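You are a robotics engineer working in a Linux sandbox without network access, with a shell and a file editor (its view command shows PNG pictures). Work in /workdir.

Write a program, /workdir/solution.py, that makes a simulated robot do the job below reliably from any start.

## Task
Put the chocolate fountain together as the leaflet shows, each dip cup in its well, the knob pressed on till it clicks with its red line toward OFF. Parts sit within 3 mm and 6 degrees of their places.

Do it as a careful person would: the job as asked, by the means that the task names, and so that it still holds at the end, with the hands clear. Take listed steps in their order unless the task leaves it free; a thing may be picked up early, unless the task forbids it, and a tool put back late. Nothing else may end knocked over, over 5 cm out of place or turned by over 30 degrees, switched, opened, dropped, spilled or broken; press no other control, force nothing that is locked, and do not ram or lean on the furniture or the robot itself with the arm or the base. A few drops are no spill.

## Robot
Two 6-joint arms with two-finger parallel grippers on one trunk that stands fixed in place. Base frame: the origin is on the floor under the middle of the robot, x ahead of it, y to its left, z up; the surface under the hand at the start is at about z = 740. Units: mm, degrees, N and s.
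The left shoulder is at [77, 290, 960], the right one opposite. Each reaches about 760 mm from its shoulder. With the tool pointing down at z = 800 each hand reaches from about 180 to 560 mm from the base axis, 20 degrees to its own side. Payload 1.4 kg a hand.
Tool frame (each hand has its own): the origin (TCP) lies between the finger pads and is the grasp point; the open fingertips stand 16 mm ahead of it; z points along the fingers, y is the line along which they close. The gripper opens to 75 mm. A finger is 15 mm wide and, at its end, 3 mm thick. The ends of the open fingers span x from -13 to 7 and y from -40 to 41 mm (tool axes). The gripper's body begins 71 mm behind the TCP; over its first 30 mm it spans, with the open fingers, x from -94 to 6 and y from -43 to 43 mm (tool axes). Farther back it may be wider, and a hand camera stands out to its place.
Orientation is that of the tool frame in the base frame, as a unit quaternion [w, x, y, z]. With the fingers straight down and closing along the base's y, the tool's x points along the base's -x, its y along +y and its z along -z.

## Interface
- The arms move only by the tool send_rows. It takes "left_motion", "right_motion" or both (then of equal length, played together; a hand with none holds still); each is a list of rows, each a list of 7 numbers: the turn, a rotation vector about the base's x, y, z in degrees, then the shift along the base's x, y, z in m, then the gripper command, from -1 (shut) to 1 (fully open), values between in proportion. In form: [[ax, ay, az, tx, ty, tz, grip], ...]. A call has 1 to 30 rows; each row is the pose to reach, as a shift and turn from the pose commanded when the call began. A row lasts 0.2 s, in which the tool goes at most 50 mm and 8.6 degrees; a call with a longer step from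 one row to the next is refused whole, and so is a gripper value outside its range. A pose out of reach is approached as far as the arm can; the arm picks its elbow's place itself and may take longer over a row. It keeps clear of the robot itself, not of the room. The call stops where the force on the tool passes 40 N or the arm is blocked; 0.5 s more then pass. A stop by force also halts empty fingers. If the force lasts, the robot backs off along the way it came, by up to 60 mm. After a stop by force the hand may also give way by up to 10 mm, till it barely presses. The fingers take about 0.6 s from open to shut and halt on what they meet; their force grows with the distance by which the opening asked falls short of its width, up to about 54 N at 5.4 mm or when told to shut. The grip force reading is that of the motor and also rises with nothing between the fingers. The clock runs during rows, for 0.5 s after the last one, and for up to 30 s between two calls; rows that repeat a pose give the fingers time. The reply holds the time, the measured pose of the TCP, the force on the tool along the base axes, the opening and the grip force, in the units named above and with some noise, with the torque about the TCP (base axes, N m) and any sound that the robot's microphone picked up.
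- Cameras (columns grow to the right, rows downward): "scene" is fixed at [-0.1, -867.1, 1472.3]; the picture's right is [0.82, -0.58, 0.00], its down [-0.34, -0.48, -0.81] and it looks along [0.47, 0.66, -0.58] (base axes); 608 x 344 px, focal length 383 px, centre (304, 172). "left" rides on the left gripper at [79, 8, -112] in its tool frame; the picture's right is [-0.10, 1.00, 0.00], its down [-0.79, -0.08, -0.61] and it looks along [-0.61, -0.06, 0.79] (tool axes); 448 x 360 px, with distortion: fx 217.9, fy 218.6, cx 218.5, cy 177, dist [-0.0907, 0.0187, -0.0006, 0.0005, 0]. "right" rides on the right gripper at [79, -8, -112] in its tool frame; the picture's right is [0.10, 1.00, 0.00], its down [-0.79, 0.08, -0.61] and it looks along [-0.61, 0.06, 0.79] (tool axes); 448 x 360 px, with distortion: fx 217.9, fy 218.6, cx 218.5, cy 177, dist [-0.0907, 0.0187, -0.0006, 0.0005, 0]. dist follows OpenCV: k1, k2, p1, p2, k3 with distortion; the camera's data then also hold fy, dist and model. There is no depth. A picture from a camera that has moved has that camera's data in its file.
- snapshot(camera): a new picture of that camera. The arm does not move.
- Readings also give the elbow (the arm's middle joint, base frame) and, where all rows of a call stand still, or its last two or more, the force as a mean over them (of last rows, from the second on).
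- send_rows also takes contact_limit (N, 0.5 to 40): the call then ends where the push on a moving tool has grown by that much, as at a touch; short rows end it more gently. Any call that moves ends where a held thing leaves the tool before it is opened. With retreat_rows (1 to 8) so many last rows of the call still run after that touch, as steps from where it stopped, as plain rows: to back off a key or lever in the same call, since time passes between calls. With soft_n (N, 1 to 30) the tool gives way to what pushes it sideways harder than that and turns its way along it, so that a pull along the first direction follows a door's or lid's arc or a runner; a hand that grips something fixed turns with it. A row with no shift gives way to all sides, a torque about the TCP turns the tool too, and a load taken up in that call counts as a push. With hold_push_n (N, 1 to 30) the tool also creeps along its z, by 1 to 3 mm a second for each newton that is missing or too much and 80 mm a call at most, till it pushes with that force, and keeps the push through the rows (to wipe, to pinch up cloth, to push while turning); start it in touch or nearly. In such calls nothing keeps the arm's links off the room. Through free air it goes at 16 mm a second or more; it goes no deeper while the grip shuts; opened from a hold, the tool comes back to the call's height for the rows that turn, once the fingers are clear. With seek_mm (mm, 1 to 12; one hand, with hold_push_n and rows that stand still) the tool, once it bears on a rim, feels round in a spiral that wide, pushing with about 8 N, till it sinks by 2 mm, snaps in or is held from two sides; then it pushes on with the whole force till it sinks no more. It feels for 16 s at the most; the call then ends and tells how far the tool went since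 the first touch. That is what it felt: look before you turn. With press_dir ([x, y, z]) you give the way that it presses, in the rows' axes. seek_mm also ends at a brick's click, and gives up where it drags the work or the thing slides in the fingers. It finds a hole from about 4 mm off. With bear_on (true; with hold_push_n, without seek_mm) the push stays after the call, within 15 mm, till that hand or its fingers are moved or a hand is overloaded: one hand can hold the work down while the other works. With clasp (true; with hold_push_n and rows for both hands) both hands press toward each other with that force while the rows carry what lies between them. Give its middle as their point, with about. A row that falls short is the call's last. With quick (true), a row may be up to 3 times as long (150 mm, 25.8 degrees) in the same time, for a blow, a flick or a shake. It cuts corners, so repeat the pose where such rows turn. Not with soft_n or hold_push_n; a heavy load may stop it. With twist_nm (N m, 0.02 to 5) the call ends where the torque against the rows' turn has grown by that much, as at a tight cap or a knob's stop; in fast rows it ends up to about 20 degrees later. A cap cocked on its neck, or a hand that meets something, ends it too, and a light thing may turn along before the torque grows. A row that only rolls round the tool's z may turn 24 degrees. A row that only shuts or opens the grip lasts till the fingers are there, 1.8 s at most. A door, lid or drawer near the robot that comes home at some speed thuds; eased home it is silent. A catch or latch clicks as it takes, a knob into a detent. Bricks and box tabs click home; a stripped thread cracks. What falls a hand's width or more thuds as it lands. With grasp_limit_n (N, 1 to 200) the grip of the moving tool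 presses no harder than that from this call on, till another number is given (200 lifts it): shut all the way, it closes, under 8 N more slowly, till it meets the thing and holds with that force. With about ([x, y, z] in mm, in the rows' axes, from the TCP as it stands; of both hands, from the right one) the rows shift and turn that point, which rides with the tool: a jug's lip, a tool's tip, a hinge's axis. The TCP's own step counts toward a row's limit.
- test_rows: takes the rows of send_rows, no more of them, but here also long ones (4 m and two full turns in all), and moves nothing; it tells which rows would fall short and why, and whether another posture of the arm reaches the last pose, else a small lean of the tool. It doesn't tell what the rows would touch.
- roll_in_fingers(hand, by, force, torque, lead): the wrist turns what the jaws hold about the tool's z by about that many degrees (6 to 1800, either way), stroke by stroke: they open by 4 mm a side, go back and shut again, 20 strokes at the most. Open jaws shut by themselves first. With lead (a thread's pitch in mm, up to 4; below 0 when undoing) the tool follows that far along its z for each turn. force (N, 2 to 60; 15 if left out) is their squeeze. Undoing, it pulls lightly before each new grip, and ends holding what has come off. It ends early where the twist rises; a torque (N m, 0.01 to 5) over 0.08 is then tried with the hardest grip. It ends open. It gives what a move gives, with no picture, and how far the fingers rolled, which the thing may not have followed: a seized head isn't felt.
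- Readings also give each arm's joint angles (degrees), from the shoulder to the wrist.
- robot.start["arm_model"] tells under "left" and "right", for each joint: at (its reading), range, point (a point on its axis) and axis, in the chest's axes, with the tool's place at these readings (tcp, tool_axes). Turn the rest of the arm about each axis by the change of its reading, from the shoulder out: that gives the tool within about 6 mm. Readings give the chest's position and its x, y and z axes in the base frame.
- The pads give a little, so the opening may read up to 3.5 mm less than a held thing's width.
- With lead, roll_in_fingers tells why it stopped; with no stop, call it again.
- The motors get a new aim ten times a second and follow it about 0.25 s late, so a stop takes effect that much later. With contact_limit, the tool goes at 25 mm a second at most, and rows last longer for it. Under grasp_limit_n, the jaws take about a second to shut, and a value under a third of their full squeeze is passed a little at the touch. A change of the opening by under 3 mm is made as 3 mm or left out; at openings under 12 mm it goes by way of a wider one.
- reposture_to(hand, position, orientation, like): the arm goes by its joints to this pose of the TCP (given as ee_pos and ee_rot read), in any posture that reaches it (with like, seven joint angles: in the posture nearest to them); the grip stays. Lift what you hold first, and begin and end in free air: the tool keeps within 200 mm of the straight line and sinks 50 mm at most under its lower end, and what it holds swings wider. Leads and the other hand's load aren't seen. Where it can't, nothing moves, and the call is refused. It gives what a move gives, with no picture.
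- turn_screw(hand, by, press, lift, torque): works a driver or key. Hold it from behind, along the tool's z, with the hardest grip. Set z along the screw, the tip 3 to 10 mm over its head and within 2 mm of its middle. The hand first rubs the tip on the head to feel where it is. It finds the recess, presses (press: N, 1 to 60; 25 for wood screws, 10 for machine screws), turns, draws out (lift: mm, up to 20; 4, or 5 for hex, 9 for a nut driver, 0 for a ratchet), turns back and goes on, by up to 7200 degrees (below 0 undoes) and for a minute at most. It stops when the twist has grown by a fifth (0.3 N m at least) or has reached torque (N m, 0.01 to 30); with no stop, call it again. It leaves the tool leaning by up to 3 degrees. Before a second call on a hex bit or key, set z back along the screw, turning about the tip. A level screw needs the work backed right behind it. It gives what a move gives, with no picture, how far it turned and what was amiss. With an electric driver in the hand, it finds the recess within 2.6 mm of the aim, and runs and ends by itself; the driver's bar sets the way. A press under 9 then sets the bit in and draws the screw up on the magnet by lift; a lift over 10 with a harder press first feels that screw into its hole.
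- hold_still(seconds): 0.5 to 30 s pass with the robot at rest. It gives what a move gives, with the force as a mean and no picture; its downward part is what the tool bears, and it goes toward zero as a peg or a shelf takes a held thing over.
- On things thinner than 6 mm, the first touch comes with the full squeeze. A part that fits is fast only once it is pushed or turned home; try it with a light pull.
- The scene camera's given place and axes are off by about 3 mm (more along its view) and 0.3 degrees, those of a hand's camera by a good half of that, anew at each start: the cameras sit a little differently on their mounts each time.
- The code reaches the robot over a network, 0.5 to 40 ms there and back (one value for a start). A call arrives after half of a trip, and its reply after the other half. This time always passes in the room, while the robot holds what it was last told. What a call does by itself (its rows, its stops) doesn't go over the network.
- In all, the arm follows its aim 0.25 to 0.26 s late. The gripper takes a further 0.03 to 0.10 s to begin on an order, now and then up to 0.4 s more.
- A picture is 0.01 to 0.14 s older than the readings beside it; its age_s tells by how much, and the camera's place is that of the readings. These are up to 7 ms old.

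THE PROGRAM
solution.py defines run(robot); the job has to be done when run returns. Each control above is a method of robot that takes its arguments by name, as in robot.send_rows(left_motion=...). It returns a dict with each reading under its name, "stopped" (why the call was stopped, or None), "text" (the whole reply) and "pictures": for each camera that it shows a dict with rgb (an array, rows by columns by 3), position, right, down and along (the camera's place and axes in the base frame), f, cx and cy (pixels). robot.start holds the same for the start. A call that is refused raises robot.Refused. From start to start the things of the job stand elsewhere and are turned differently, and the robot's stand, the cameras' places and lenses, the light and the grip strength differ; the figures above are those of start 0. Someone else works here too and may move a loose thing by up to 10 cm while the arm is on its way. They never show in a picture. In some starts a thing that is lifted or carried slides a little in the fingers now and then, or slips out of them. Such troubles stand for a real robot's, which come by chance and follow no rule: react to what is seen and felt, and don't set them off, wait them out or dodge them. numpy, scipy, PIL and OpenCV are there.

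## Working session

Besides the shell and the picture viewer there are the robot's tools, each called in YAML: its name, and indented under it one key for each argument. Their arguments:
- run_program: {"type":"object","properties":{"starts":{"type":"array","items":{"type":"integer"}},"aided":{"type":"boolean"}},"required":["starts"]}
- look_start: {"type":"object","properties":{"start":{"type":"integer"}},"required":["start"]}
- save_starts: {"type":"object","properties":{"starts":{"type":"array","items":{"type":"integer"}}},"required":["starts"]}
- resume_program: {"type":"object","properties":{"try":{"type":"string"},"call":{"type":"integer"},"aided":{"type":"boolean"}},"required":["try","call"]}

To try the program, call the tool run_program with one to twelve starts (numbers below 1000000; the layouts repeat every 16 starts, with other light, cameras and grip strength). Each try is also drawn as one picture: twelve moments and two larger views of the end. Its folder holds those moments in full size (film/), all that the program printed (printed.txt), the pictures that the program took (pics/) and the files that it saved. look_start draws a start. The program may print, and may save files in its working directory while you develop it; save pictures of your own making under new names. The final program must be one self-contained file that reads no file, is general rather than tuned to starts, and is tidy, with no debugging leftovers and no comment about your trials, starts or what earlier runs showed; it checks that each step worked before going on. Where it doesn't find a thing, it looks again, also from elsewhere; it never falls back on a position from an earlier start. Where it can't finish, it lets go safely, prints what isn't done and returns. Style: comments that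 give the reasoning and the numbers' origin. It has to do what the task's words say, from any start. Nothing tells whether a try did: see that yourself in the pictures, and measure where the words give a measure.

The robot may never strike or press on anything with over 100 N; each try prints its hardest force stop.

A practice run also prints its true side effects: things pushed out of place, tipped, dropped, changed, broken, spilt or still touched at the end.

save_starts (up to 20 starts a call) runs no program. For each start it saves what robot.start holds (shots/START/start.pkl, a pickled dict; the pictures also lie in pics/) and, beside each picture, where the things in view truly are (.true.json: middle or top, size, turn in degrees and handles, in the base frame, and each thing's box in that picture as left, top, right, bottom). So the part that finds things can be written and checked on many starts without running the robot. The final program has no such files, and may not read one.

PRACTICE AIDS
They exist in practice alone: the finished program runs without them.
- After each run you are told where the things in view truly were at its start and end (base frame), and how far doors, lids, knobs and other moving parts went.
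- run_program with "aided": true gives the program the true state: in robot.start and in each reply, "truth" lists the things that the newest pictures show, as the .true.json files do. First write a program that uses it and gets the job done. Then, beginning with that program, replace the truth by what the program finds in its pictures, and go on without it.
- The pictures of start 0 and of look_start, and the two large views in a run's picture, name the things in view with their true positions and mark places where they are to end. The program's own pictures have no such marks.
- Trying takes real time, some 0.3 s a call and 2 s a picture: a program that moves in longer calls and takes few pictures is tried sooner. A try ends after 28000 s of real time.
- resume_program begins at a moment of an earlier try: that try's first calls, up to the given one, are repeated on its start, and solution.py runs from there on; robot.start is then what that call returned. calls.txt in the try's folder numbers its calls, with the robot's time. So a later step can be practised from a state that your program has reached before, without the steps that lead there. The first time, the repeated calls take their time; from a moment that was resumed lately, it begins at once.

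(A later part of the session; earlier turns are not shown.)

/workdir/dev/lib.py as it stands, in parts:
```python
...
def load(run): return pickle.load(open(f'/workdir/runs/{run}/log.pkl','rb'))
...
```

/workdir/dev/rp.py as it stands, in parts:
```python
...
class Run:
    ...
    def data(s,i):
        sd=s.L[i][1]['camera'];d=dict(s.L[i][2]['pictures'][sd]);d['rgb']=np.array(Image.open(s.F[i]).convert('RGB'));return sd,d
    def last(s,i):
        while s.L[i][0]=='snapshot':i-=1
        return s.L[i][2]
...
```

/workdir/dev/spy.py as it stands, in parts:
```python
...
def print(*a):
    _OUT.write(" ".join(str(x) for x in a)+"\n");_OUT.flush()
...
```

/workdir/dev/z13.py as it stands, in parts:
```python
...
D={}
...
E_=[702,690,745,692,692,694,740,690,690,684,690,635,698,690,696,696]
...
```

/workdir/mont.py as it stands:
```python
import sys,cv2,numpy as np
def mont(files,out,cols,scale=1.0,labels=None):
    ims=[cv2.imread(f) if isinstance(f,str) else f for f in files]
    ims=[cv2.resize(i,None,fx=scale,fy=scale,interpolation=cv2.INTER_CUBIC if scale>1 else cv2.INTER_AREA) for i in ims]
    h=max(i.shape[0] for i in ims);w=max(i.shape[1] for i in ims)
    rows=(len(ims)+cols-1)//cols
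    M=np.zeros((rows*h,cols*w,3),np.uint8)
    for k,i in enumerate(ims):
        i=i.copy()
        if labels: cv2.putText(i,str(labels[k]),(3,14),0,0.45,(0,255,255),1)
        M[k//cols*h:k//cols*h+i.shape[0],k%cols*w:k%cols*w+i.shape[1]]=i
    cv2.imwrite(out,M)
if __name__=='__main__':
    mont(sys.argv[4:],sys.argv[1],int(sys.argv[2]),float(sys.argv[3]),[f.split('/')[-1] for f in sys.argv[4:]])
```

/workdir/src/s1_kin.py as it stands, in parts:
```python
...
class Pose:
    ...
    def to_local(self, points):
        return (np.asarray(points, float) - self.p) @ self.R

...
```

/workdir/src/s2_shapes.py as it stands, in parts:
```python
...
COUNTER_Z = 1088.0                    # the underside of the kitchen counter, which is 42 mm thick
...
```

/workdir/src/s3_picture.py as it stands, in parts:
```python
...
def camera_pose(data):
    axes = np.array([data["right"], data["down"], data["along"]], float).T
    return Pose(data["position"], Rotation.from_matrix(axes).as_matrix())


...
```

```bash
cd /workdir; sed -n '/^@ 12/,$p' runs/033_start42/out.txt | cut -c1-190 | head -110; grep -n "def counter_edge" -A32 src/s5_find.py
```

```text
@ 12 call 296
auger 455.9
  direct 11.5 take [1000000.       0.] leave [10.7 10.8]
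  plan 11.5 right [84.   0.8 35.3] None
  #298 r0.89 base 0.00 rest [-0.3  0.1 -0.2] | auger 0.89/57 nudge [ 0.8  0.3  0.  -0.   0. ] seat [  46.7 -317.7  -58. ] lean 0.0 | err [ 0.3 -0.3  0.5] tilt 0 
  settle 1 [ 0.5 -1.2 -0.1] [-0.1  0.3  0.1]
  #300 r0.82 base 0.00 rest [-0.4  0.1 -0.4] | auger 0.82/66 nudge [ 0.8  0.3  0.  -0.   0. ] seat [  46.7 -317.7  -58. ] lean 0.0 | err [ 0.3 -0.3  0.5] tilt 0 
  gap 10.4 60.5
  local [0.6 0.7 0. ] [-1.   0.  -0.1]
  #303 r0.87 base 0.00 rest [-0.1  0.  -0.1] | auger 0.87/50 nudge [-0.3  0.2 -0.6  0.   0. ] seat [  45.3 -318.7    7.5] lean 0.4 | err [-0.4 -0.8 -0. ] tilt 0 
  #305 r0.88 base 0.00 rest [-0.  0. -0.] | auger 0.88/50 nudge [-0.5  0.  -0.7  0.   0. ] seat [ -0.8   1.1 224. ] lean 0.1 | err [0.9 0.2 5.5] tilt 0 
  watch 20 [ 453.3  132.4 1138.4] [ 0.4 -0.9 -0.3] [0.9 0.6 0.9]
  jump? left 0.72 -> 0.68 of 142 [-0.8  1.1 -0.5 -0.2  0.3 -0.4]
  jump? auger 0.72 -> 0.66 of 103 [-4.   0.1 -0.7  0.   1.3  0. ]
  #308 l0.72 r0.85 base 0.00 rest [ 0.   0.1 -0.1] | auger 0.72/103 nudge [-0.2 -0.  -0.8  0.  -0.5] seat [ -1.    1.6 224.3] lean 0.6 | err [-0.4 -1.   4.8] tilt 0 
  watch 36 [ 585.1   86.4 1058.7] [-0.3 -1.   0.1] [ 0.4 -0.9 -0.3]
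  #311 l0.77 r0.88 base 0.00 rest [ 0.  -0.  -0.1] | auger 0.86/115 nudge [-0.   0.2 -3.1  0.1 -0.6] seat [ -0.8   2.6 222. ] lean 0.7 | err [-0.3 -0.2  2.5] tilt 0 
  #314 l0.80 r0.86 base 0.00 rest [ 0.  0. -0.] | auger 0.84/122 nudge [-0.4  0.3 -3.   0.1 -0.5] seat [  1.3   2.4 215. ] lean 0.3 | err [-0.4 -0.7  2.4] tilt 0 
  #317 l0.79 r0.89 base 0.00 rest [-0.   0.1 -0. ] | auger 0.84/123 nudge [-0.9  0.3 -3.2  0.1 -0.4] seat [  1.5   0.1 212.4] lean 0.1 | err [-0.  -1.4  2.9] tilt 0 
  dip [0. 0.] [  1.3   0.4 212.4] [  1.2   0.8 206.5] [2.6, 1.4, 1.5]
  sink 193.5 [0. 0.] [  1.    0.6 193.1] 0.2 [4.2, 2.7, 2.9]
  sink 180.1 [0. 0.] [ -0.5   0.6 179. ] 0.1 [5.2, 2.6, 2.9]
  #323 l0.76 r0.87 base 0.00 rest [-0.   0.1  0.1] | auger 0.83/116 nudge [-1.3  0.3 -3.3  0.1 -0.4] seat [ -0.4   1.  178.9] lean 0.2 | err [ 0.2 -0.1  2.4] tilt 0 
  sink 165.9 [0. 0.] [ -0.5   1.  166.6] 0.2 [4.4, 1.8, 5.1]
  sink 153.6 [0. 0.] [  0.3  -0.4 155.6] 0.2 [3.4, 2.0, 1.7]
  #327 l0.77 r0.87 base 0.00 rest [-0.   0.3 -0.1] | auger 0.83/110 nudge [-1.7  0.3 -3.4  0.1 -0.3] seat [  0.    0.3 155.7] lean 0.3 | err [-0.6 -0.9  3.2] tilt 0 
  sink 142.7 [0. 0.] [ -0.2   1.5 143. ] 0.2 [8.0, 5.6, 4.6]
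  sink 130.0 [0. 0.] [  1.3   0.2 131.4] 0.4 [1.6, 1.8, 1.6]
  #331 l0.78 r0.85 base 0.00 rest [-0.   0.3  0. ] | auger 0.82/99 nudge [-1.9  0.4 -3.5  0.1 -0.3] seat [  1.    0.5 131.3] lean 0.4 | err [-0.1 -0.7  2.8] tilt 0 
  sink 118.3 [0. 0.] [ -0.2   0.7 120.1] 0.2 [2.2, 0.5, 0.4]
  sink 107.1 [0. 0.] [ -0.2   0.2 108.1] 0.1 [0.3, 0.3, 0.9]
  #335 l0.80 r0.86 base 0.00 rest [-0.  -0.1  0.3] | auger 0.83/86 nudge [-1.4  0.3 -3.5  0.1 -0.3] seat [  1.1   0.5 108.1] lean 0.2 | err [ 0.3 -0.5  1.6] tilt 0 
  sink 95.1 [0. 0.] [ 0.3  0.3 96.1] 0.1 [0.7, -0.4, 1.1]
  sink 83.1 [0. 0.] [ 0.3 -0.1 84. ] 0.2 [-0.7, 0.2, 0.3]
  #339 l0.79 r0.85 base 0.00 rest [-0.   0.1  0.2] | auger 0.79/78 nudge [-1.7  0.2 -3.6  0.1 -0.2] seat [ 0.  -0.3 84. ] lean 0.2 | err [-0.6 -0.2  1.5] tilt 0 
  sink 71.0 [0. 0.] [-0.1  0.2 71.8] 0.1 [-0.5, -0.2, 1.5]
  sink 58.8 [0. 0.] [-0.4  0.3 58.5] 0.1 [0.6, 0.9, 2.4]
  jump? right 0.72 -> 0.67 of 64 [-0.5 -1.  -0.5 -0.1 -0.7  0.9]
  #343 l0.81 r0.72 base 0.00 rest [0.2 0.1 0.3] | auger 0.81/65 nudge [-1.3  0.3 -3.5  0.1 -0.2] seat [ 0.3  0.5 58.5] lean 0.2 | err [-0.2  0.5  2. ] tilt 0 
  sink 45.5 [0. 0.] [ 0.4 -0.3 46.1] 0.3 [0.8, -0.9, 0.5]
  sink 33.1 [0. 0.] [-0.4  0.3 34.2] 0.2 [0.9, -0.4, -0.1]
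  #347 l0.81 r0.78 base 0.00 rest [0.2 0.2 0.2] | auger 0.75/41 nudge [-1.   0.3 -3.7  0.1 -0.2] seat [ 0.1  0.2 34. ] lean 0.2 | err [0.4 0.2 1.5] tilt 0 
  sink 21.0 [0. 0.] [-0.  -0.7 22.4] 0.1 [4.0, 2.3, 2.5]
  sink 9.4 [0. 0.] [-1.   0.5  9.7] 0.1 [0.6, 0.4, 2.6]
  jump? right 0.65 -> 0.70 of 91 [ 0.1  0.3  0.8  0.1  0.7 -0.4]
  #351 l0.84 r0.65 base 0.00 rest [-0.3  0.   0.1] | auger 0.99/12 nudge [-0.9  0.3 -3.7  0.1 -0.2] seat [-0.1 -0.1 10.7] lean 0.1 | err [0.3 0.1 2.2] tilt 0 
  sink -2.3 [0. 0.] [0.6 0.7 1.8] 0.4 [-0.1, -0.5, 1.7]
  check 0.92 [-0.  -0.   8.1] 1.6
  UNABLE it did not stay in its seat
auger 513.9
  direct 12.4 take [2.5 2.5] leave [ 9.9 10. ]
  plan 12.4 left [ 80.3 328.4 328.4] None
  jump? left 0.59 -> 0.66 of 107 [-0.2  0.5  0.3  0.1  0.7 -0.7]
  #358 l0.59 base 0.00 rest [ 0.1 -0.2  0.1] | auger 0.31/22 nudge [-0.  -0.   0.   0.3 -0.8] seat [-0.1 -0.1  8.1] lean 2.4 | err [-4.3 -2.7  8.6] tilt 0 
  settle 1 [-0.6 -0.4 -0.5] [-0.1  0.  -0. ]
  jump? left 0.58 -> 0.59 of 144 [ 0.1  0.6 -0.5  0.1 -0.  -0.5]
  #360 l0.58 base 0.00 rest [ 0.3 -0.1 -0.5] | auger 0.16/26 nudge [-0.   0.   0.   0.1 -0.9] seat [-0.1 -0.   8.1] lean 2.4 | err [-4.7 -2.4  8.5] tilt 0 
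  gap 10.3 60.4
  local [ 1.4  0.5 -0.6] [-1.  -0.  -0.2]
  jump? left 0.34 -> 0.43 of 68 [ 4.5  0.5  0.9  0.   1.  -0.2]
  jump? auger 0.44 -> 0.47 of 49 [ 1.1 -1.7 -0.1 -0.1 -0.2  0. ]
  #363 l0.34 base 0.00 rest [ 0.1 -0.  -0.2] | auger 0.44/49 nudge [ 0.5 -0.4  0.  -0.  -0.1] seat [-6.4  5.3 65. ] lean 2.7 | err [-3.8  3.   8.4] tilt 3 [('small tier', 0.1)]
  [364] {'heard': 'thud, thud, thud, thud'}
  jump? left 0.35 -> 0.38 of 49 [ 0.  0.  0. -0.  0.  0.]
  jump? auger 0.35 -> 0.37 of 49 [ 1.  -1.5 -0.2 -0.  -0.2  0. ]
  #365 l0.35 base 0.00 rest [ 0. -0. -0.] | auger 0.35/49 nudge [ 0.7 -0.8  0.1 -0.  -0.1] seat [ -3.4   4.7 214.6] lean 1.7 | err [-17.4  15.7   7. ] tilt 9 
  watch 20 [ 458.9  -90.  1129. ] [ 0.4  0.9 -0.3] [ 1.  -0.6  0.8]
  jump? left 0.34 -> 0.35 of 49 [-0.8  0.3  0.6 -0.  -0.3  0.1]
  jump? right 0.09 -> 0.28 of 137 [ 2.6  7.2  1.  -2.1  1.   0.4]
  jump? auger 0.24 -> 0.46 of 103 [  5.6 -18.   -2.3  -2.7  -0.8   0.1]
  #368 l0.34 r0.09 base 0.00 rest [0.3 0.1 0. ] | auger 0.24/103 nudge [ 1.6 -2.6  1.4 -0.3 -0.2] seat [ -1.4   3.5 215.8] lean 1.5 | err [-15.9  14.7   8.2] tilt 9 [('small tier', 0.06)]
  watch 36 [ 589.   -35.1 1050.2] [-0.3  0.9  0.2] [ 0.4  0.9 -0.3]
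  jump? left 0.36 -> 0.33 of 51 [ 0.   0.1 -0.3 -0.1 -0.1  0.3]
  jump? right 0.13 -> 0.18 of 192 [ 7.5  1.4 -1.9 -0.3 -0.4 -1.8]
  jump? auger 0.23 -> 0.38 of 119 [  3.9 -13.7   7.1  -1.9  -0.5   0.1]
  #371 l0.36 r0.13 base 0.00 rest [ 0.1  0.1 -0.1] | auger 0.23/119 nudge [ 2.1 -3.6  1.8 -0.3 -0.3] seat [ -0.3   3.1 216.1] lean 1.5 | err [-15.   14.2   8.6] tilt 9 [('medium tier', 0.16)
  jump? left 0.37 -> 0.38 of 51 [-0.   0.1  0.1  0.   0.1 -0.1]
  jump? right 0.17 -> 0.21 of 195 [ 6.5  4.8 -2.7 -0.6 -0.8 -2.4]
  jump? auger 0.28 -> 0.37 of 121 [  8.1 -23.   -4.1  -3.3  -1.2   0.2]
  #374 l0.37 r0.17 base 0.00 rest [ 0.   0.  -0.2] | auger 0.28/121 nudge [ 2.1 -3.8  2.1 -0.2 -0.2] seat [ -3.9   2.2 205.8] lean 1.5 | err [-14.8  13.8  10.2] tilt 9 [('medium tier', 0.07)
  jump? left 0.38 -> 0.39 of 52 [ 0.1 -0.5 -0.3  0.  -0.   0. ]
  jump? right 0.15 -> 0.23 of 196 [ 8.3  3.9  0.5 -0.2 -0.3 -1.7]
  jump? auger 0.28 -> 0.34 of 124 [  6.9 -19.7  -2.8  -3.6  -1.3   0.2]
  #377 l0.38 r0.15 base 0.00 rest [ 0.1 -0.  -0.3] | auger 0.28/124 nudge [ 2.1 -4.1  2.2 -0.2 -0.2] seat [ -3.8   1.6 206.9] lean 1.1 | err [-14.4  13.8   9.4] tilt 9 [('medium tier', 0.06)
  jump? left 0.37 -> 0.37 of 52 [ 0.2 -0.8 -1.1 -0.  -0.1  0.3]
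  jump? right 0.12 -> 0.20 of 197 [ 6.5  4.9 -0.5 -0.2 -1.  -2.4]
  jump? auger 0.22 -> 0.38 of 123 [  6.4 -19.7  -4.6  -2.2  -0.7   0.1]
  #380 l0.37 r0.12 base 0.00 rest [ 0.1 -0.1 -0.3] | auger 0.22/123 nudge [ 2.  -4.   2.2 -0.1 -0.2] seat [ -2.1   0.  212.2] lean 0.4 | err [-13.8  14.3   8.7] tilt 10 [('medium tier', 0.06
  dip [ 0. -0.] [ -1.5   0.1 212.8] [ -3.    1.7 197.1] [2.0, -1.5, 1.5]
  sink 184.1 [0. 0.] [ -3.9   1.8 178.6] 1.1 [3.9, -1.3, 0.7]
  sink 165.6 [0. 0.] [ -2.4   1.  160.4] 0.7 [3.3, -1.3, 1.3]
  jump? left 0.29 -> 0.29 of 44 [ 0.1 -0.5 -0.5 -0.  -0.1  0.1]
  jump? right 0.24 -> 0.29 of 186 [ 8.2 -1.9  1.1  0.5  0.  -2.1]
  jump? auger 0.31 -> 0.38 of 106 [  6.4 -18.6   0.5  -2.9  -1.    0.1]
  #386 l0.29 r0.24 base 0.00 rest [ 0.  -0.1 -0.3] | auger 0.31/106 nudge [ 1.9 -3.8  2.2 -0.1 -0.2] seat [ -2.5   1.9 159.6] lean 0.8 | err [-14.7  14.3   9. ] tilt 10 [('medium tier', 0.23
  sink 146.6 [0. 0.] [ -3.    2.  141.5] 0.9 [2.6, -1.3, -0.1]
  sink 128.5 [0. 0.] [ -3.1   1.4 124.7] 0.7 [5.2, -2.4, 3.7]
  jump? left 0.39 -> 0.39 of 33 [-0.1  0.3  0.3  0.   0.1 -0.1]
  jump? right 0.28 -> 0.27 of 182 [ 8.4 -3.2  5.5  1.2 -0.1 -1.8]
  jump? auger 0.44 -> 0.48 of 90 [  8.6 -19.5  -0.9  -3.1  -1.5   0.2]
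  #390 l0.39 r0.28 base 0.00 rest [ 0.  -0.1 -0.3] | auger 0.44/90 nudge [ 2.  -4.2  2.3 -0.1 -0.2] seat [ -1.7   1.6 123.9] lean 0.6 | err [-14.4  13.1   9.4] tilt 10 [('medium tier', 0.12)
  sink 110.9 [0. 0.] [ -2.6   1.3 107.4] 0.6 [-2.0, 1.4, -3.2]
  sink 94.4 [0. 0.] [-2.7  1.9 91.4] 0.4 [1.4, -1.1, 0.0]
  jump? left 0.49 -> 0.48 of 31 [ 0.1  0.1 -0.4  0.   0.1 -0.1]
  jump? right 0.25 -> 0.35 of 169 [-7.2  3.8 -6.3 -1.6  0.4  2.6]
  jump? auger 0.48 -> 0.56 of 74 [  4.5 -14.6  -0.8  -1.4  -0.3   0.1]
  #394 l0.49 r0.25 base 0.00 rest [ 0.  -0.2 -0.4] | auger 0.48/74 nudge [ 1.9 -4.   2.4 -0.1 -0.2] seat [-2.3  2.3 90.8] lean 0.4 | err [-14.5  13.8   9.2] tilt 10 [('medium tier', 0.12), (
  sink 77.8 [0. 0.] [-3.   2.1 74.8] 0.4 [-0.1, 0.5, 0.2]
  sink 61.8 [0. 0.] [-4.   3.8 57.7] 0.7 [-0.6, 0.2, 0.4]
  jump? left 0.25 -> 0.32 of 93 [ 2.2 -5.3 -1.3  0.3 -0.  -0.5]
186:def counter_edge(data):
187-    """How far ahead the granite counter over the table's far part begins, from the scene camera's picture.
188-
189-    The picture is laid out flat at the height of the counter's underside. Its edge
190-    is where, all along a line, the colour changes and a speckle sets in.
191-    """
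192-    ahead = np.arange(540.0, 860.0, 4.0)
193-    grid = np.stack(np.meshgrid(ahead, np.arange(-480, 480, 8.0), [COUNTER_Z], indexing="ij"), -1)[:, :, 0]
194-    local = camera_pose(data).to_local(grid)
195-    pixels = (local[..., :2] / local[..., 2:] * data["f"] + [data["cx"], data["cy"]] - 0.5).astype(np.float32)
196-    tone = cv2.remap(np.log(data["rgb"].astype(np.float32) + 20), pixels, None, cv2.INTER_LINEAR, borderValue=[np.nan] * 3)
197-    strips = tone.reshape(len(ahead), -1, 10, 3)
198-    colour, speckle = np.median(strips, 2), np.median(np.abs(np.diff(strips.mean(-1))), 2) + 0.005
199-
200-    def evidence(row):
201-        step = np.linalg.norm(colour[row + 1:row + 4].mean(0) - colour[row - 3:row].mean(0), axis=-1)
202-        terms = step.clip(0, 0.4) * np.log(speckle[row + 1:row + 16].mean(0) / speckle[row - 10:row - 1].mean(0)).clip(0, 1.5)
203-        return np.nansum(terms) / max(np.isfinite(terms).sum(), 1)
204-
205-    return ahead[max(range(10, len(ahead) - 16), key=evidence)]
206-
207-
208-def red_line(picture, camera, knob):
209-    """The direction of the knob's red line in the knob's frame, and its doubt (degrees). None if unseen.
210-
211-    The line runs from the middle of the top to its rim. It is drawn in all directions,
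212-    and a little off the middle, and compared with the redness of the top's pixels.
213-    From 200 mm straight above that is good to about half a degree.
214-    """
215-    top = knob @ Pose(UP * RED_LINE_Z)
216-    elevation, distance = unit(top.to_local(camera.p))[2], np.linalg.norm(camera.p - top.p)
217-    rim = picture.project(camera, top.to_world([about_z(angle)[:, 0] * 11.0 for angle in range(0, 360, 15)]))
218-    mask = cv2.fillConvexPoly(np.zeros_like(picture.free), np.round(rim * 16).astype(np.int32), 1, shift=4)
```

View /workdir/start0/pics/000_scene.png

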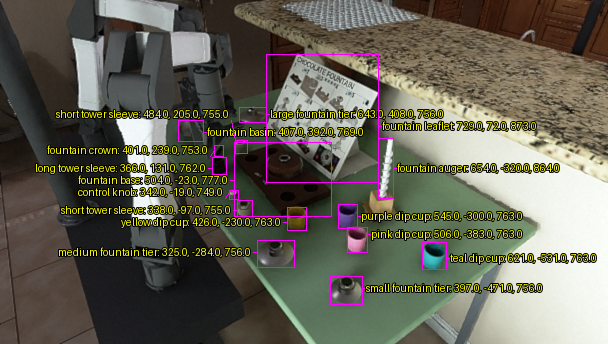

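```bash
cd /workdir; cat dev/ed.py; cat dev/z13.py; cat > dev/ax.py <<'E'
import pickle,sys,glob,numpy as np
np.set_printoptions(precision=1,suppress=True,linewidth=220)
names=['fountain basin','long tower sleeve','large fountain tier','short tower sleeve','medium fountain tier','short tower sleeve','small fountain tier','fountain auger','fountain crown']
zs=[835,878,908,931,954,977,1000,922,1021]
for d in sorted(sum((glob.glob('/workdir/runs/%s_start*'%a) for a in sys.argv[1:]),[])):
    try:L=pickle.load(open(d+'/calls.pkl','rb'))
    except: continue
    base=None;last={}
    for n,k,r in L:
        for t in r.get('truth') or []:
            if t['name']=='fountain base':base=t
            for i,(nm,z) in enumerate(zip(names,zs)):
                if t['name']==nm and abs(t['centre'][2]-z)<1.6 and base:
                    a=np.radians(base['yaw']+90);ax=np.array(base['centre'][:2])+18*np.array([np.cos(a),np.sin(a)])
                    o=np.array(t['centre'][:2])-ax
                    if np.linalg.norm(o)<10:last[i]=o
    print(d[-11:],' '.join('%4.1f,%4.1f|'%tuple(last[i]) if i in last else '    -    |' for i in range(9)))
E
python3 dev/ax.py 028 029 030 031 032 033; python3 - <<'E'
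import pickle
L=pickle.load(open('/workdir/runs/033_start34/calls.pkl','rb'))
print([r for n,k,r in L if r.get('truth')][-1]['truth'][:2])
E
```

```text
import glob
def _p(f): return glob.glob(f'/workdir/src/{f}*.py')[0] if len(f)==2 else f if f[0]=='/' else '/workdir/'+f
def sub(f,a,b,n=1):
    f=_p(f);s=open(f).read();assert a in s,(f,a);open(f,'w').write(s.replace(a,b) if n==0 else s.replace(a,b,n))
def cut(f,a,b,new):
    f=_p(f);s=open(f).read();i=s.index(a);j=s.index(b,i) if b else len(s);open(f,'w').write(s[:i]+new+s[j:])
from lib import *
def profile(data):
    ahead = np.arange(540.0, 860.0, 4.0)
    grid = np.stack(np.meshgrid(ahead, np.arange(-480, 480, 8.0), [COUNTER_Z], indexing="ij"), -1)[:, :, 0]
    local = camera_pose(data).to_local(grid)
    pixels = (local[..., :2] / local[..., 2:] * data["f"] + [data["cx"], data["cy"]] - 0.5).astype(np.float32)
    tone = cv2.remap(np.log(data["rgb"].astype(np.float32) + 20), pixels, None, cv2.INTER_LINEAR, borderValue=[np.nan] * 3)
    strips = tone.reshape(len(ahead), -1, 10, 3)
    colour, speckle = np.median(strips, 2), np.median(np.abs(np.diff(strips.mean(-1))), 2) + 0.005
    def evidence(row):
        step = np.linalg.norm(colour[row + 1:row + 4].mean(0) - colour[row - 3:row].mean(0), axis=-1)
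        terms = step.clip(0, 0.4) * np.log(speckle[row + 1:row + 16].mean(0) / speckle[row - 10:row - 1].mean(0)).clip(0, 1.5)
        return np.nansum(terms) / max(np.isfinite(terms).sum(), 1)
    rows=range(10, len(ahead) - 16)
    return ahead[10:-16],np.array([evidence(r) for r in rows]),np.nan_to_num(np.exp(tone)-20)
D={}
for d in glob.glob('../shots/*'):D[int(d[9:])]=pickle.load(open(d+'/start.pkl','rb'))['pictures']['scene']
for d in sorted(glob.glob('../runs/008*')+glob.glob('../runs/009*'))+sorted(glob.glob('../runs/029*')+glob.glob('../runs/025*')+glob.glob('../runs/033*')):
    j=json.load(open(d+'/pics/000_scene.json')) if glob.glob(d+'/pics/000_scene.json') else pickle.load(open(d+'/calls.pkl','rb'))[0][2]['pictures']['scene']
    j['rgb']=cv2.imread(d+'/pics/000_scene.png')[...,::-1];D[int(d.split('start')[1])]=j
E_=[702,690,745,692,692,694,740,690,690,684,690,635,698,690,696,696]
if __name__=='__main__':
  o=[];nm=[]
  for s in sorted(D):
    x,e,im=profile(D[s]);b=x[e.argmax()];r=e[np.abs(x-E_[s%16])<14].max()/e.max();n=e[x<E_[s%16]-24].max()/e.max()
    if abs(b-E_[s%16])>14 or n>.6:
        print(s,E_[s%16],b,'true peak %.2f nearer %.2f'%(r,n),np.round(D[s]['position']));o.append(cv2.resize(im[::-1,::-1,::-1].clip(0,255).astype(np.uint8),None,fx=3,fy=3));nm.append(s)
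  print(len(D));mont(o,'../v/a.png',4,1,nm)
028_start33     -    |     -    |     -    |     -    |     -    |     -    |     -    |     -    |     -    |
029_start34     -    |     -    |     -    |     -    |     -    |     -    |     -    |     -    |     -    |
029_start35 -1.0,-0.1|  0.0,-0.1|  0.0,-0.1|  0.0,-0.1|  0.0,-1.1|  1.0,-1.1|  1.0,-1.1|  0.0,-0.1|  1.0,-1.1|
029_start37  0.0, 0.0| -1.0, 0.0|     -    |     -    |     -    |     -    |     -    |     -    |     -    |
029_start38     -    |     -    |     -    |     -    |     -    |     -    |     -    |     -    |     -    |
029_start39  0.1, 0.2|  0.1, 0.2|  0.1, 0.2|  0.1, 0.2| -0.9,-0.8| -0.9,-0.8| -0.9,-0.8|  1.1,-0.8| -0.9,-1.8|
029_start40  0.0,-0.7|  1.0,-0.7|  1.0,-0.7|  0.0,-0.7|  1.0,-0.7|  0.0,-0.7|  1.0,-0.7|  0.0,-0.7|  1.0,-1.7|
029_start41  0.0,-0.7| -1.0,-0.7| -1.0, 0.3|  0.0, 0.3|  1.0, 0.3|  1.0, 0.3|  1.0, 0.3| -1.0,-0.7|  1.0,-0.7|
029_start42     -    |     -    |     -    |     -    |     -    |     -    |     -    |     -    |     -    |
030_start35     -    |     -    |     -    |     -    |     -    |     -    |     -    |     -    |     -    |
030_start38     -    |     -    |     -    |     -    |     -    |     -    |     -    |     -    |     -    |
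030_start40     -    |     -    |     -    |     -    |     -    |     -    |     -    |     -    |     -    |
030_start42     -    |     -    |     -    |     -    |     -    |     -    |     -    |     -    |     -    |
031_start40     -    |     -    |     -    |     -    |     -    |     -    |     -    |     -    |     -    |
031_start42     -    |     -    |     -    |     -    |     -    |     -    |     -    |     -    |     -    |
032_start28     -    |     -    |     -    |     -    |     -    |     -    |     -    |     -    |     -    |
032_start31     -    |     -    |     -    |     -    |     -    |     -    |     -    |     -    |     -    |
032_start37     -    |     -    |     -    |     -    |     -    |     -    |     -    |     -    |     -    |
033_start34  1.0,-1.0|  1.0,-1.0|  2.0,-1.0|  2.0,-1.0|  2.0,-2.0|  2.0,-2.0|  2.0,-2.0|  2.0,-1.0|  3.0,-2.0|
033_start37  0.0, 0.0|  0.0, 0.0|  0.0, 0.0|  0.0, 0.0|  0.0, 0.0|     -    |     -    |     -    |     -    |
033_start38 -0.0, 0.3| -0.0, 0.3|  1.0, 0.3|  1.0, 0.3|  2.0, 0.3|  1.0, 0.3|  2.0,-0.7|  1.0,-0.7|  3.0, 0.3|
033_start42  0.0,-0.3| -1.0,-0.3| -1.0,-1.3| -1.0,-1.3| -1.0,-2.3| -2.0,-2.3|  4.0,-3.3| -2.0,-3.3|     -    |
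033_start43     -    |     -    |     -    |     -    |     -    |     -    |     -    |     -    |     -    |
033_start44  0.0,-0.4|  0.0,-1.4| -1.0,-1.4| -1.0,-1.4| -1.0,-1.4| -1.0,-1.4| -1.0,-1.4|  1.0,-0.4| -1.0,-1.4|
033_start45  0.3, 0.1| -0.7, 0.1|  0.3, 0.1|  0.3, 0.1|  0.3, 0.1|  0.3, 0.1|  0.3, 0.1| -0.7, 0.1|  0.3, 0.1|
033_start47     -    |     -    |     -    |     -    |     -    |     -    |     -    |     -    |     -    |
[{'name': 'fountain base', 'centre': [525.0, 80.0, 777.0], 'size': [320.0, 170.0, 74.0], 'yaw': -90.0, 'tilt': 0, 'foot_top_z': [740.0, 814.0]}, {'name': 'fountain basin', 'centre': [544.0, 79.0, 835.0], 'size': [151.0, 151.0, 58.0], 'yaw': -123.0, 'tilt': 0, 'foot_top_z': [806.0, 864.0]}]
```

```bash
cd /workdir; for s in 34 38 44; do echo == $s; sed -n '/^@ 5/,/^@ 12/p' runs/033_start$s/out.txt | grep -A1 -B1 -E "^  down" | grep -v '^--' | sed -e 's/rest.*| \(.*\)nudge.*seat/\1 seat/' | cut -c1-150 | head -21; done; ls runs/033_start34; cat runs/033_start34/printed.txt | tail -5
```

```text
== 34
  #176 l0.73 base 0.59 basin 0.69/186  seat [ 0.   0.5 -0.2] lean 0.2 | err [-0.2  1.5 -0.2] tilt 0 
  down [ 0.   0.5 -0.2] [2.8, -0.8, 1.3]
  check 0.84 [-0.4  0.7  0.9] 0.5
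  #197 l0.80 base 0.93 long s 0.87/76  seat [ 1.5 -0.5 -0.2] lean 0.2 | err [ 1.2  0.5 -0.2] tilt 1 
  down [ 1.5 -0.5 -0.2] [-10.0, 6.0, -1.0]
  check 0.84 [ 1.8 -0.6 -1.2] 0.3
  #216 l0.80 base 0.86 large  0.74/120  seat [ 1.8 -0.3  0.7] lean 0.2 | err [0.5 0.8 0.7] tilt 0 
  down [ 1.8 -0.3  0.7] [2.8, -1.1, 0.4]
  check 0.82 [ 2.  -0.3 -0. ] 0.4
  #237 l0.81 base 1.00 short  0.79/75  seat [ 2.1 -0.4  0.4] lean 0.1 | err [0.7 0.6 0.4] tilt 1 
  down [ 2.1 -0.4  0.4] [-5.4, 2.2, -1.2]
  check 0.77 [ 2.1 -0.5  0. ] 0.7
  #262 l0.80 base 0.00 medium 0.76/108  seat [0.6 0.1 2.5] lean 0.3 | err [-0.9  0.2  0.5] tilt 0 
  down [0.6 0.1 2.5] [1.6, -0.2, 0.4]
  check 0.82 [ 1.4  0.6 -0.4] 0.4
  #282 l0.71 base 0.00 short  0.81/71  seat [ 2.3 -0.5  0.6] lean 0.5 | err [-0.2  1.5 -0.4] tilt 1 
  down [ 2.4 -0.5  0.6] [0.3, -0.2, 1.8]
  check 0.79 [ 1.7 -0.2  0. ] 0.7
  #306 l0.81 base 0.00 small  0.82/100  seat [ 1.5 -0.8 -0.3] lean 0.3 | err [-0.   1.2 -0.3] tilt 1 
  down [ 1.5 -0.8 -0.3] [4.6, -1.7, 2.7]
  check 0.8 [ 0.8 -0.6 -0.5] 0.8
== 38
  #179 l0.70 base 0.53 basin 0.66/194  seat [ 1.2 -0.7 -0.8] lean 0.2 | err [ 1.7 -0.4 -0.8] tilt 0 
  down [-1.2  0.6 -0.8] [0.5, -0.4, -0.5]
  check 0.9 [-2.1  1.1  0.4] 0.8
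  #202 l0.80 base 0.78 long s 0.90/82  seat [0.3 0.1 0.4] lean 0.2 | err [0.9 0.4 0.4] tilt 1 
  down [-0.3 -0.1  0.4] [-3.4, 3.3, -1.1]
  check 0.85 [ 0.5 -0.5 -1. ] 0.1
  #227 l0.80 base 0.84 large  0.72/122  seat [ 0.4 -0.4 -0.2] lean 0.1 | err [ 1.  -0.1 -0.2] tilt 1 
  down [-0.4  0.4 -0.2] [1.8, -1.1, 0.3]
  check 0.91 [-0.9  0.7 -0.4] 0.5
  #248 r0.83 base 0.88 short  0.84/74  seat [-0.1 -0.6  0.1] lean 0.4 | err [ 1.6 -0.3 -0.9] tilt 2 
  down [0.  0.6 0.1] [1.8, 1.2, -0.1]
  check 0.86 [-0.1  0.8 -1. ] 1.5
  #269 r0.79 base 0.00 medium 0.73/116  seat [-1.1 -1.  -0.6] lean 0.6 | err [ 1.7 -0.6 -0.6] tilt 0 
  down [ 1.   1.  -0.6] [4.4, 1.7, 1.8]
  check 0.85 [-0.1  0.1 -0.7] 0.3
  #288 r0.82 base 0.00 short  0.93/74  seat [-0.9 -0.5  0.3] lean 0.4 | err [ 1.7 -0.2 -0.7] tilt 2 
  down [0.9 0.5 0.3] [-0.6, -0.1, 0.5]
  check 0.83 [ 0.4  0.4 -0.1] 1.5
  #312 r0.89 base 0.00 small  0.82/104  seat [ 0.1  0.2 -0.3] lean 0.5 | err [ 1.8 -0.5 -0.3] tilt 0 
  down [-0.1 -0.2 -0.3] [2.7, 0.8, 0.2]
  check 0.84 [-0.1 -0.3 -0.4] 0.3
== 44
  #151 l0.78 base 0.86 basin 0.68/203  seat [-0.7  0.7 -0.2] lean 0.8 | err [ 0.5  1.2 -0.2] tilt 0 
  down [-0.7  0.7 -0.2] [2.6, -1.7, 0.2]
  check 0.88 [-1.2  1.5  0.4] 0.4
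  #174 l0.83 base 0.92 long s 0.94/79  seat [-0.5  0.4  0.5] lean 0.3 | err [1.  0.7 0.5] tilt 1 
  down [-0.5  0.4  0.5] [-5.4, 5.4, 1.0]
  check 0.87 [ 0.5 -0.2 -1. ] 0.3
  #199 l0.84 base 1.00 large  0.73/113  seat [-0.3 -0.7  0.1] lean 0.3 | err [1.2 0.7 0.1] tilt 1 
  down [-0.3 -0.7  0.1] [2.6, -2.9, 0.1]
  check 0.9 [-0.1 -0.7 -0.8] 0.2
  #224 l0.80 base 0.00 short  0.83/70  seat [-0.7 -0.1  0.7] lean 0.4 | err [ 0.7  1.3 -0.3] tilt 1 
  down [-0.7 -0.1  0.7] [0.7, -0.1, 1.3]
  check 0.87 [-0.2 -1.  -0.5] 0.7
  #246 r0.84 base 0.71 medium 0.80/115  seat [-0.4  0.4 -0.6] lean 0.3 | err [ 1.1  1.8 -0.6] tilt 0 
  down [-0.4  0.4 -0.6] [3.2, 1.6, 0.8]
  check 0.85 [-0.5  0.1 -1. ] 0.3
  #265 r0.88 base 1.00 short  0.92/75  seat [ 0.4  0.6 -0. ] lean 0.1 | err [ 0.9  1.  -0. ] tilt 1 
  down [ 0.4  0.6 -0. ] [1.8, 0.9, 1.3]
  check 0.85 [ 0.3  0.5 -0.7] 0.4
  #283 r0.82 base 0.00 small  0.77/109  seat [-0.9 -0.3  0.5] lean 0.2 | err [-0.3  0.   0.5] tilt 1 
  down [-0.9 -0.3  0.5] [3.0, 2.4, 1.6]
  check 0.89 [-0.3 -0.1 -0.4] 0.7
calls.pkl
calls.txt
ck0.pkl
ck1.pkl
ck10.pkl
ck11.pkl
ck12.pkl
ck13.pkl
ck2.pkl
ck3.pkl
ck4.pkl
ck5.pkl
ck6.pkl
ck7.pkl
ck8.pkl
ck9.pkl
events.pkl
film
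film.png
out.txt
pics
printed.txt
solution.py
```

```bash
cd /workdir; for s in 34 37 38 42 44 45 47; do echo == $s; sed -n '/^@ 0/,/^@ 1/p' runs/033_start$s/out.txt | grep -E "stroke|press|^  down" | sed -e 's/\] \[.*/]/' -e 's/  stroke//' -e 's/  */ /g' | tr '\n' ' ' | cut -c1-520; echo;  sed -n '/^@ 0/,/^@ 1/p' runs/033_start$s/out.txt | grep -B1 -m1 stroke | head -1 | sed 's/.*seat/seat/'; done; git diff --stat 2>/dev/null | tail -1; grep -n "dbg" runs/033_start34/solution.py | grep -n -E "\+ *\[?1|offset" | head -5; grep -n "def slide_on" -A22 runs/033_start34/solution.py | grep -E "touch =|poses ="
```

```text
== 34
 [-5.9 4.1 11. ]  [-6. -0.9 10.5]  [-5.8 2.7 10.4]  [-4.6 -2.2 10.7]  [-4.7 1.8 10.7]  [-4.3 -2. 10.1]  [-3.9 1.2 10.4]  [-3. -2.1 10.6]  [-2.6 2.2 10.3]  [-1.8 -2.3 10.8]  [-1.2 1.4 10.4]  [-0.7 -3.5 10.1]  [0.1 1. 2.8]  down [ 0.9 -0.1 1.7]  press 8 [-1.1 -0.8 -0.4]  press 14 [-1.8 -1.2 -1.7]  press 20 [-3.8 -2.1 -4.2] 

  mark 227.3 +- 3.4 to base -0.3
== 37
 [-7.8 3.7 11.1]  [-7.2 -3.1 10.8]  [-6.5 3.2 10.5]  [-5.4 -1.4 11. ]  [-5.2 1.9 10.8]  [-4.6 -2.1 10.4]  [-3.9 1.8 10.9]  [-3.5 -2. 10.9]  [-3. 2.6 10.5]  [-2.6 -1.3 10.9]  [-2.2 1.7 11.1]  [-2. -2.1 10.7]  [-0.5 5.1 10.8]  [-0.3 0.6 10.8]  [0.5 2.2 5.1]  down [1.2 0.1 1.6]  press 8 [-0.7 0.7 0. ]  press 14 [-1.7 -0.4 -1.8] 

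  mark 155.3 +- 2.0 to base -0.8
== 38
 [-8.7 4.6 8.7]  [-7.6 -1.1 8.5]  [-5.9 2.7 8.9]  [-6. -2.7 8.4]  [-5.1 3. 8.4]  [-4.5 -1.2 8.8]  [-4.4 2.6 8.2]  [-4. -0.6 8.9]  [-2.1 2.2 8.9]  [-2.4 -2.2 8.4]  [-1.2 3.1 9.4]  [-0.9 -1.7 9.4]  [-0.6 1.6 8.1]  [ 0. -1. 8.1]  [1. 2.2 0.3]  down [3. 0.5 1.3]  press 8 [ 1.1 0.9 -1.9]  press 14 [-1.2 2.4 -4.6]  press 20 [-3.3 2.7 -8.7] 

seat [ 0.3 -0.7 13.1] lean 0.4 | err [-1.7  0.2 -0.7] tilt 1 yaw 0 
== 42
 [-6.6 4.9 10.7]  [-6. -1.3 11.1]  [-6.1 1.7 10.8]  [-5.6 -2.6 11.3]  [-5.9 2.6 10.8]  [-4.9 -4.2 11.2]  [-4.3 1.6 10.6]  [-3. -2.2 11.4]  [-3. 2. 10.8]  [-2.7 -1.3 10.7]  [-3.1 1.5 11. ]  [-1.2 -1.9 10.6]  [-0. 1.2 6.8]  down [0.5 0. 2.2]  press 8 [-0.1 -1. 0.4]  press 14 [-1.6 -0.6 -0.7]  press 20 [-2.4 -2.1 -2.5] 

  mark 94.2 +- 1.9 to base -2.6
== 44
 [-7.7 5.3 11.8]  [-7. -1.2 11.7]  [-5.5 1.9 11.8]  [-5.4 -2.1 11.8]  [-3.8 2.2 11.6]  [-2.2 -0.6 12. ]  [-2.5 1.5 11.7]  [-2.3 -1.8 11.8]  [-1.1 1.5 11.9]  [-0.3 -2.6 8.8]  [-0.8 1.1 6.1]  down [ 0.6 -0.7 2.1]  press 8 [ 0.1 -1.9 1.6]  press 14 [-2.3 -1.8 -0.6] 

  line [78.1  0.3  0.8] 0.61 0.41
== 45
 [-6. 3.8 10.1]  [-6.9 -2.5 10.2]  [-6.4 3.7 10.5]  [-6.1 -3.2 9.9]  [-5.3 1.7 9.8]  [-4.8 -3.2 10.1]  [-4.7 1.8 10.3]  [-4. -4.2 10.2]  [-2.8 1.7 10.4]  [-3.4 -2.8 9.8]  [-1.7 2.2 10.2]  [-0.8 -3.8 10.4]  [-1.1 1.7 10.2]  [ 0.3 -3.4 9.9]  [1.7 1.3 3.3]  down [ 0.6 -0.3 1.4]  press 8 [ 0.7 -1.7 -0.2]  press 14 [-1.1 -1.1 -2.1]  press 20 [-1.8 -1.7 -3.7] 

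  mark 262.6 +- 0.9 to base -0.7
== 47
 [-6.3 3.9 12. ]  [-6.7 0.1 12. ]  [-5.7 2.9 12.1]  [-4.9 -1. 12. ]  [-4.6 2. 12.5]  [-4.2 -1.9 12.4]  [-3. 1.1 12.4]  [-3.1 -4.1 12.1]  [-2.4 0.4 12. ]  [-2. -2.9 12. ]  [-1.5 1.2 12.5]  [-1. -2.1 12.2]  [-0.9 3.3 12.1]  [ 0.4 -2.5 11.3]  [0.6 0.9 7.1]  [ 0.5 -2.1 6.5]  down [0.4 0.2 2.4]  press 8 [-0.5 0. 1.2]  press 14 [-1.2 -0.7 -0.4] 

  mark 30.4 +- 1.9 to base -5.4
10:1343:        print("  settle", count + 1, miss, twist[3:])  #dbg
1798-        touch = Pose(world.pose(self.base).to_world(self.seat(knob)) + depth * UP)
1801-        poses = [touch.twisted([*outward @ [step / 13 - 4.5, 5.5 * (abs(step % 16 - 8) / 4 - 1), 0], 0, 0, 5 * np.sin(step * np.pi / 3)]) @ grip
```

```bash
cd /workdir/dev; export OMP_NUM_THREADS=1 OPENBLAS_NUM_THREADS=1; cat lib.py | head -20; cat > z22.py <<'E'
from z13 import *
import warnings;warnings.simplefilter('ignore')
def prof(data,least=6):
    ahead = np.arange(540.0, 860.0, 4.0)
    grid = np.stack(np.meshgrid(ahead, np.arange(-480, 480, 8.0), [COUNTER_Z], indexing="ij"), -1)[:, :, 0]
    local = camera_pose(data).to_local(grid)
    pixels = (local[..., :2] / local[..., 2:] * data["f"] + [data["cx"], data["cy"]] - 0.5).astype(np.float32)
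    tone = cv2.remap(np.log(data["rgb"].astype(np.float32) + 20), pixels, None, cv2.INTER_LINEAR, borderValue=[np.nan] * 3)
    strips = tone.reshape(len(ahead), -1, 10, 3)
    colour, speckle = np.median(strips, 2), np.median(np.abs(np.diff(strips.mean(-1))), 2) + 0.005
    def evidence(row):
        step = np.linalg.norm(colour[row + 1:row + 4].mean(0) - colour[row - 3:row].mean(0), axis=-1)
        terms = step.clip(0, 0.4) * np.log(speckle[row + 1:row + 16].mean(0) / speckle[row - 10:row - 1].mean(0)).clip(0, 1.5)
        return np.nansum(terms) / max(np.isfinite(terms).sum(), least)
    return ahead[10:-16],np.array([evidence(r) for r in range(10, len(ahead) - 16)])
for least in (1,6,9):
  for frac in (1,.85,.7):
    bad=[]
    for s in sorted(D):
        x,e=prof(D[s],least)
        i=np.flatnonzero(e>=frac*e.max())[0]
        while i+1<len(e) and e[i+1]>e[i]:i+=1
        if abs(x[i]-E_[s%16])>14:bad.append((s,int(x[i]-E_[s%16])))
    print(least,frac,bad)
print(sorted((round(prof(D[s])[1].max(),2),s,int(D[s]['position'][2])) for s in D)[:14])
print(sorted(int(D[s]['position'][2]) for s in D))
E
python3 z22.py
```

```text
import sys,pickle,glob,json,time
sys.path.insert(0,'/workdir')
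from mont import mont
for _f in sorted(glob.glob('/workdir/src/s*.py')): exec(compile(open(_f).read(),_f,'exec'))
np.set_printoptions(precision=2,suppress=True,linewidth=200)
def load(run): return pickle.load(open(f'/workdir/runs/{run}/log.pkl','rb'))
def runname(s): return ('008' if s<28 else '009')+f'_start{s}'
def quat(q): return Rotation.from_quat([q[1],q[2],q[3],q[0]]).as_matrix()
def campose(pic):
    u,_,v=np.linalg.svd(np.array([pic['right'],pic['down'],pic['along']],float).T);return Pose(pic['position'],u@v)
def reading(r,side): return Pose(r[side+'_ee_pos'],quat(r[side+'_ee_rot']))
TN={'fountain base':'base','fountain basin':'basin','long tower sleeve':'long sleeve','short tower sleeve':'short sleeve','large fountain tier':'large tier','medium fountain tier':'medium tier','small fountain tier':'small tier','fountain auger':'auger','fountain crown':'crown','control knob':'knob','fountain leaflet':'leaflet','auger holder':'holder',**{c+' dip cup':c+' cup' for c in('pink','teal','yellow','purple')}}
NAMES=list(KINDS)+['short sleeve']
CH={'left':Chain([60,300,960]),'right':Chain([60,-300,960])}
def setup(L):
    mounts={}
    for e in L:
        if e['cam']!='scene' and e['cam'] not in mounts: mounts[e['cam']]=reading(e['read'],e['cam']).inverse()@campose(e['pic'])
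    w=World(CH,mounts,NAMES);pics=[]
    for e in L:
1 1 [(5, -50), (43, 45), (55, 22), (61, 50), (75, -23)]
1 0.85 [(2, -53), (5, -50), (55, 22), (61, 50), (75, -23)]
1 0.7 [(2, -69), (5, -50), (9, -20), (47, -48), (53, -18), (55, 22), (61, 50), (75, -23)]
6 1 [(5, -50), (55, 22), (61, 50), (75, -23)]
6 0.85 [(2, -53), (5, -50), (55, 22), (61, 50), (75, -23)]
6 0.7 [(2, -69), (5, -50), (9, -20), (47, -48), (53, -18), (55, 22), (61, 50), (75, -23)]
9 1 [(5, -50), (55, 22), (61, 50), (75, -23)]
9 0.85 [(2, -53), (5, -50), (55, 22), (61, 50), (75, -23)]
9 0.7 [(2, -137), (5, -50), (9, -20), (47, -48), (53, -18), (55, 22), (61, 50), (75, -23)]
[(np.float64(0.16), 47, 1758), (np.float64(0.19), 5, 1610), (np.float64(0.2), 32, 1789), (np.float64(0.2), 33, 1753), (np.float64(0.21), 75, 1482), (np.float64(0.22), 61, 1124), (np.float64(0.24), 0, 1472), (np.float64(0.24), 2, 1474), (np.float64(0.24), 31, 1852), (np.float64(0.25), 18, 1573), (np.float64(0.25), 26, 2309), (np.float64(0.26), 62, 1414), (np.float64(0.27), 12, 1645), (np.float64(0.27), 58, 2131)]
[1124, 1413, 1414, 1436, 1451, 1457, 1470, 1472, 1474, 1480, 1482, 1489, 1516, 1548, 1573, 1610, 1633, 1637, 1645, 1669, 1670, 1674, 1675, 1681, 1683, 1707, 1714, 1717, 1725, 1730, 1739, 1745, 1750, 1753, 1753, 1758, 1788, 1789, 1808, 1821, 1843, 1849, 1852, 1856, 1880, 1884, 1890, 1907, 1932, 1939, 1971, 2024, 2073, 2081, 2109, 2121, 2131, 2145, 2190, 2244, 2265, 2274, 2309, 2313, 2320, 2324, 2331]
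```

```bash
cd /workdir; grep -H -E "DROPPED|leaves|left the|slipped" runs/0[23]*/out.txt | cut -c1-230 | head -20; ls -d runs/0[23]* | wc -l; grep -c "^@ 13" runs/0[23]*/out.txt | grep -c ":1"
```

```text
runs/020_start3/out.txt:STOP stopped in row 11 (left hand): the held thing left the tool; the commanded pose is now the measured one []
runs/020_start3/out.txt:  DROPPED from [476.5 233.3 825.9] [([452.0, 325.0, 769.0], 0)]
runs/029_start38/out.txt:  DROPPED from [621.9   9.8 777. ] [([617.0, 0.0, 787.0], 90)]
runs/029_start40/out.txt:STOP stopped in row 5 (left hand): the held thing left the tool; the commanded pose is now the measured one []
runs/029_start40/out.txt:  DROPPED from [401.2 405.3 814.2] [([396.0, 399.0, 769.0], 0)]
runs/029_start40/out.txt:STOP stopped in row 7 (left hand): the held thing left the tool; the commanded pose is now the measured one []
runs/029_start40/out.txt:  DROPPED from [ 520.3 -232.7  811.6] [([515.0, -238.0, 864.0], 1)]
runs/033_start37/out.txt:STOP stopped in row 10 (left hand): the held thing left the tool; the commanded pose is now the measured one []
runs/033_start37/out.txt:  DROPPED from [430.6 262.9 873.1] [([181.0, 237.0, 24.0], 20)]
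46
13
```

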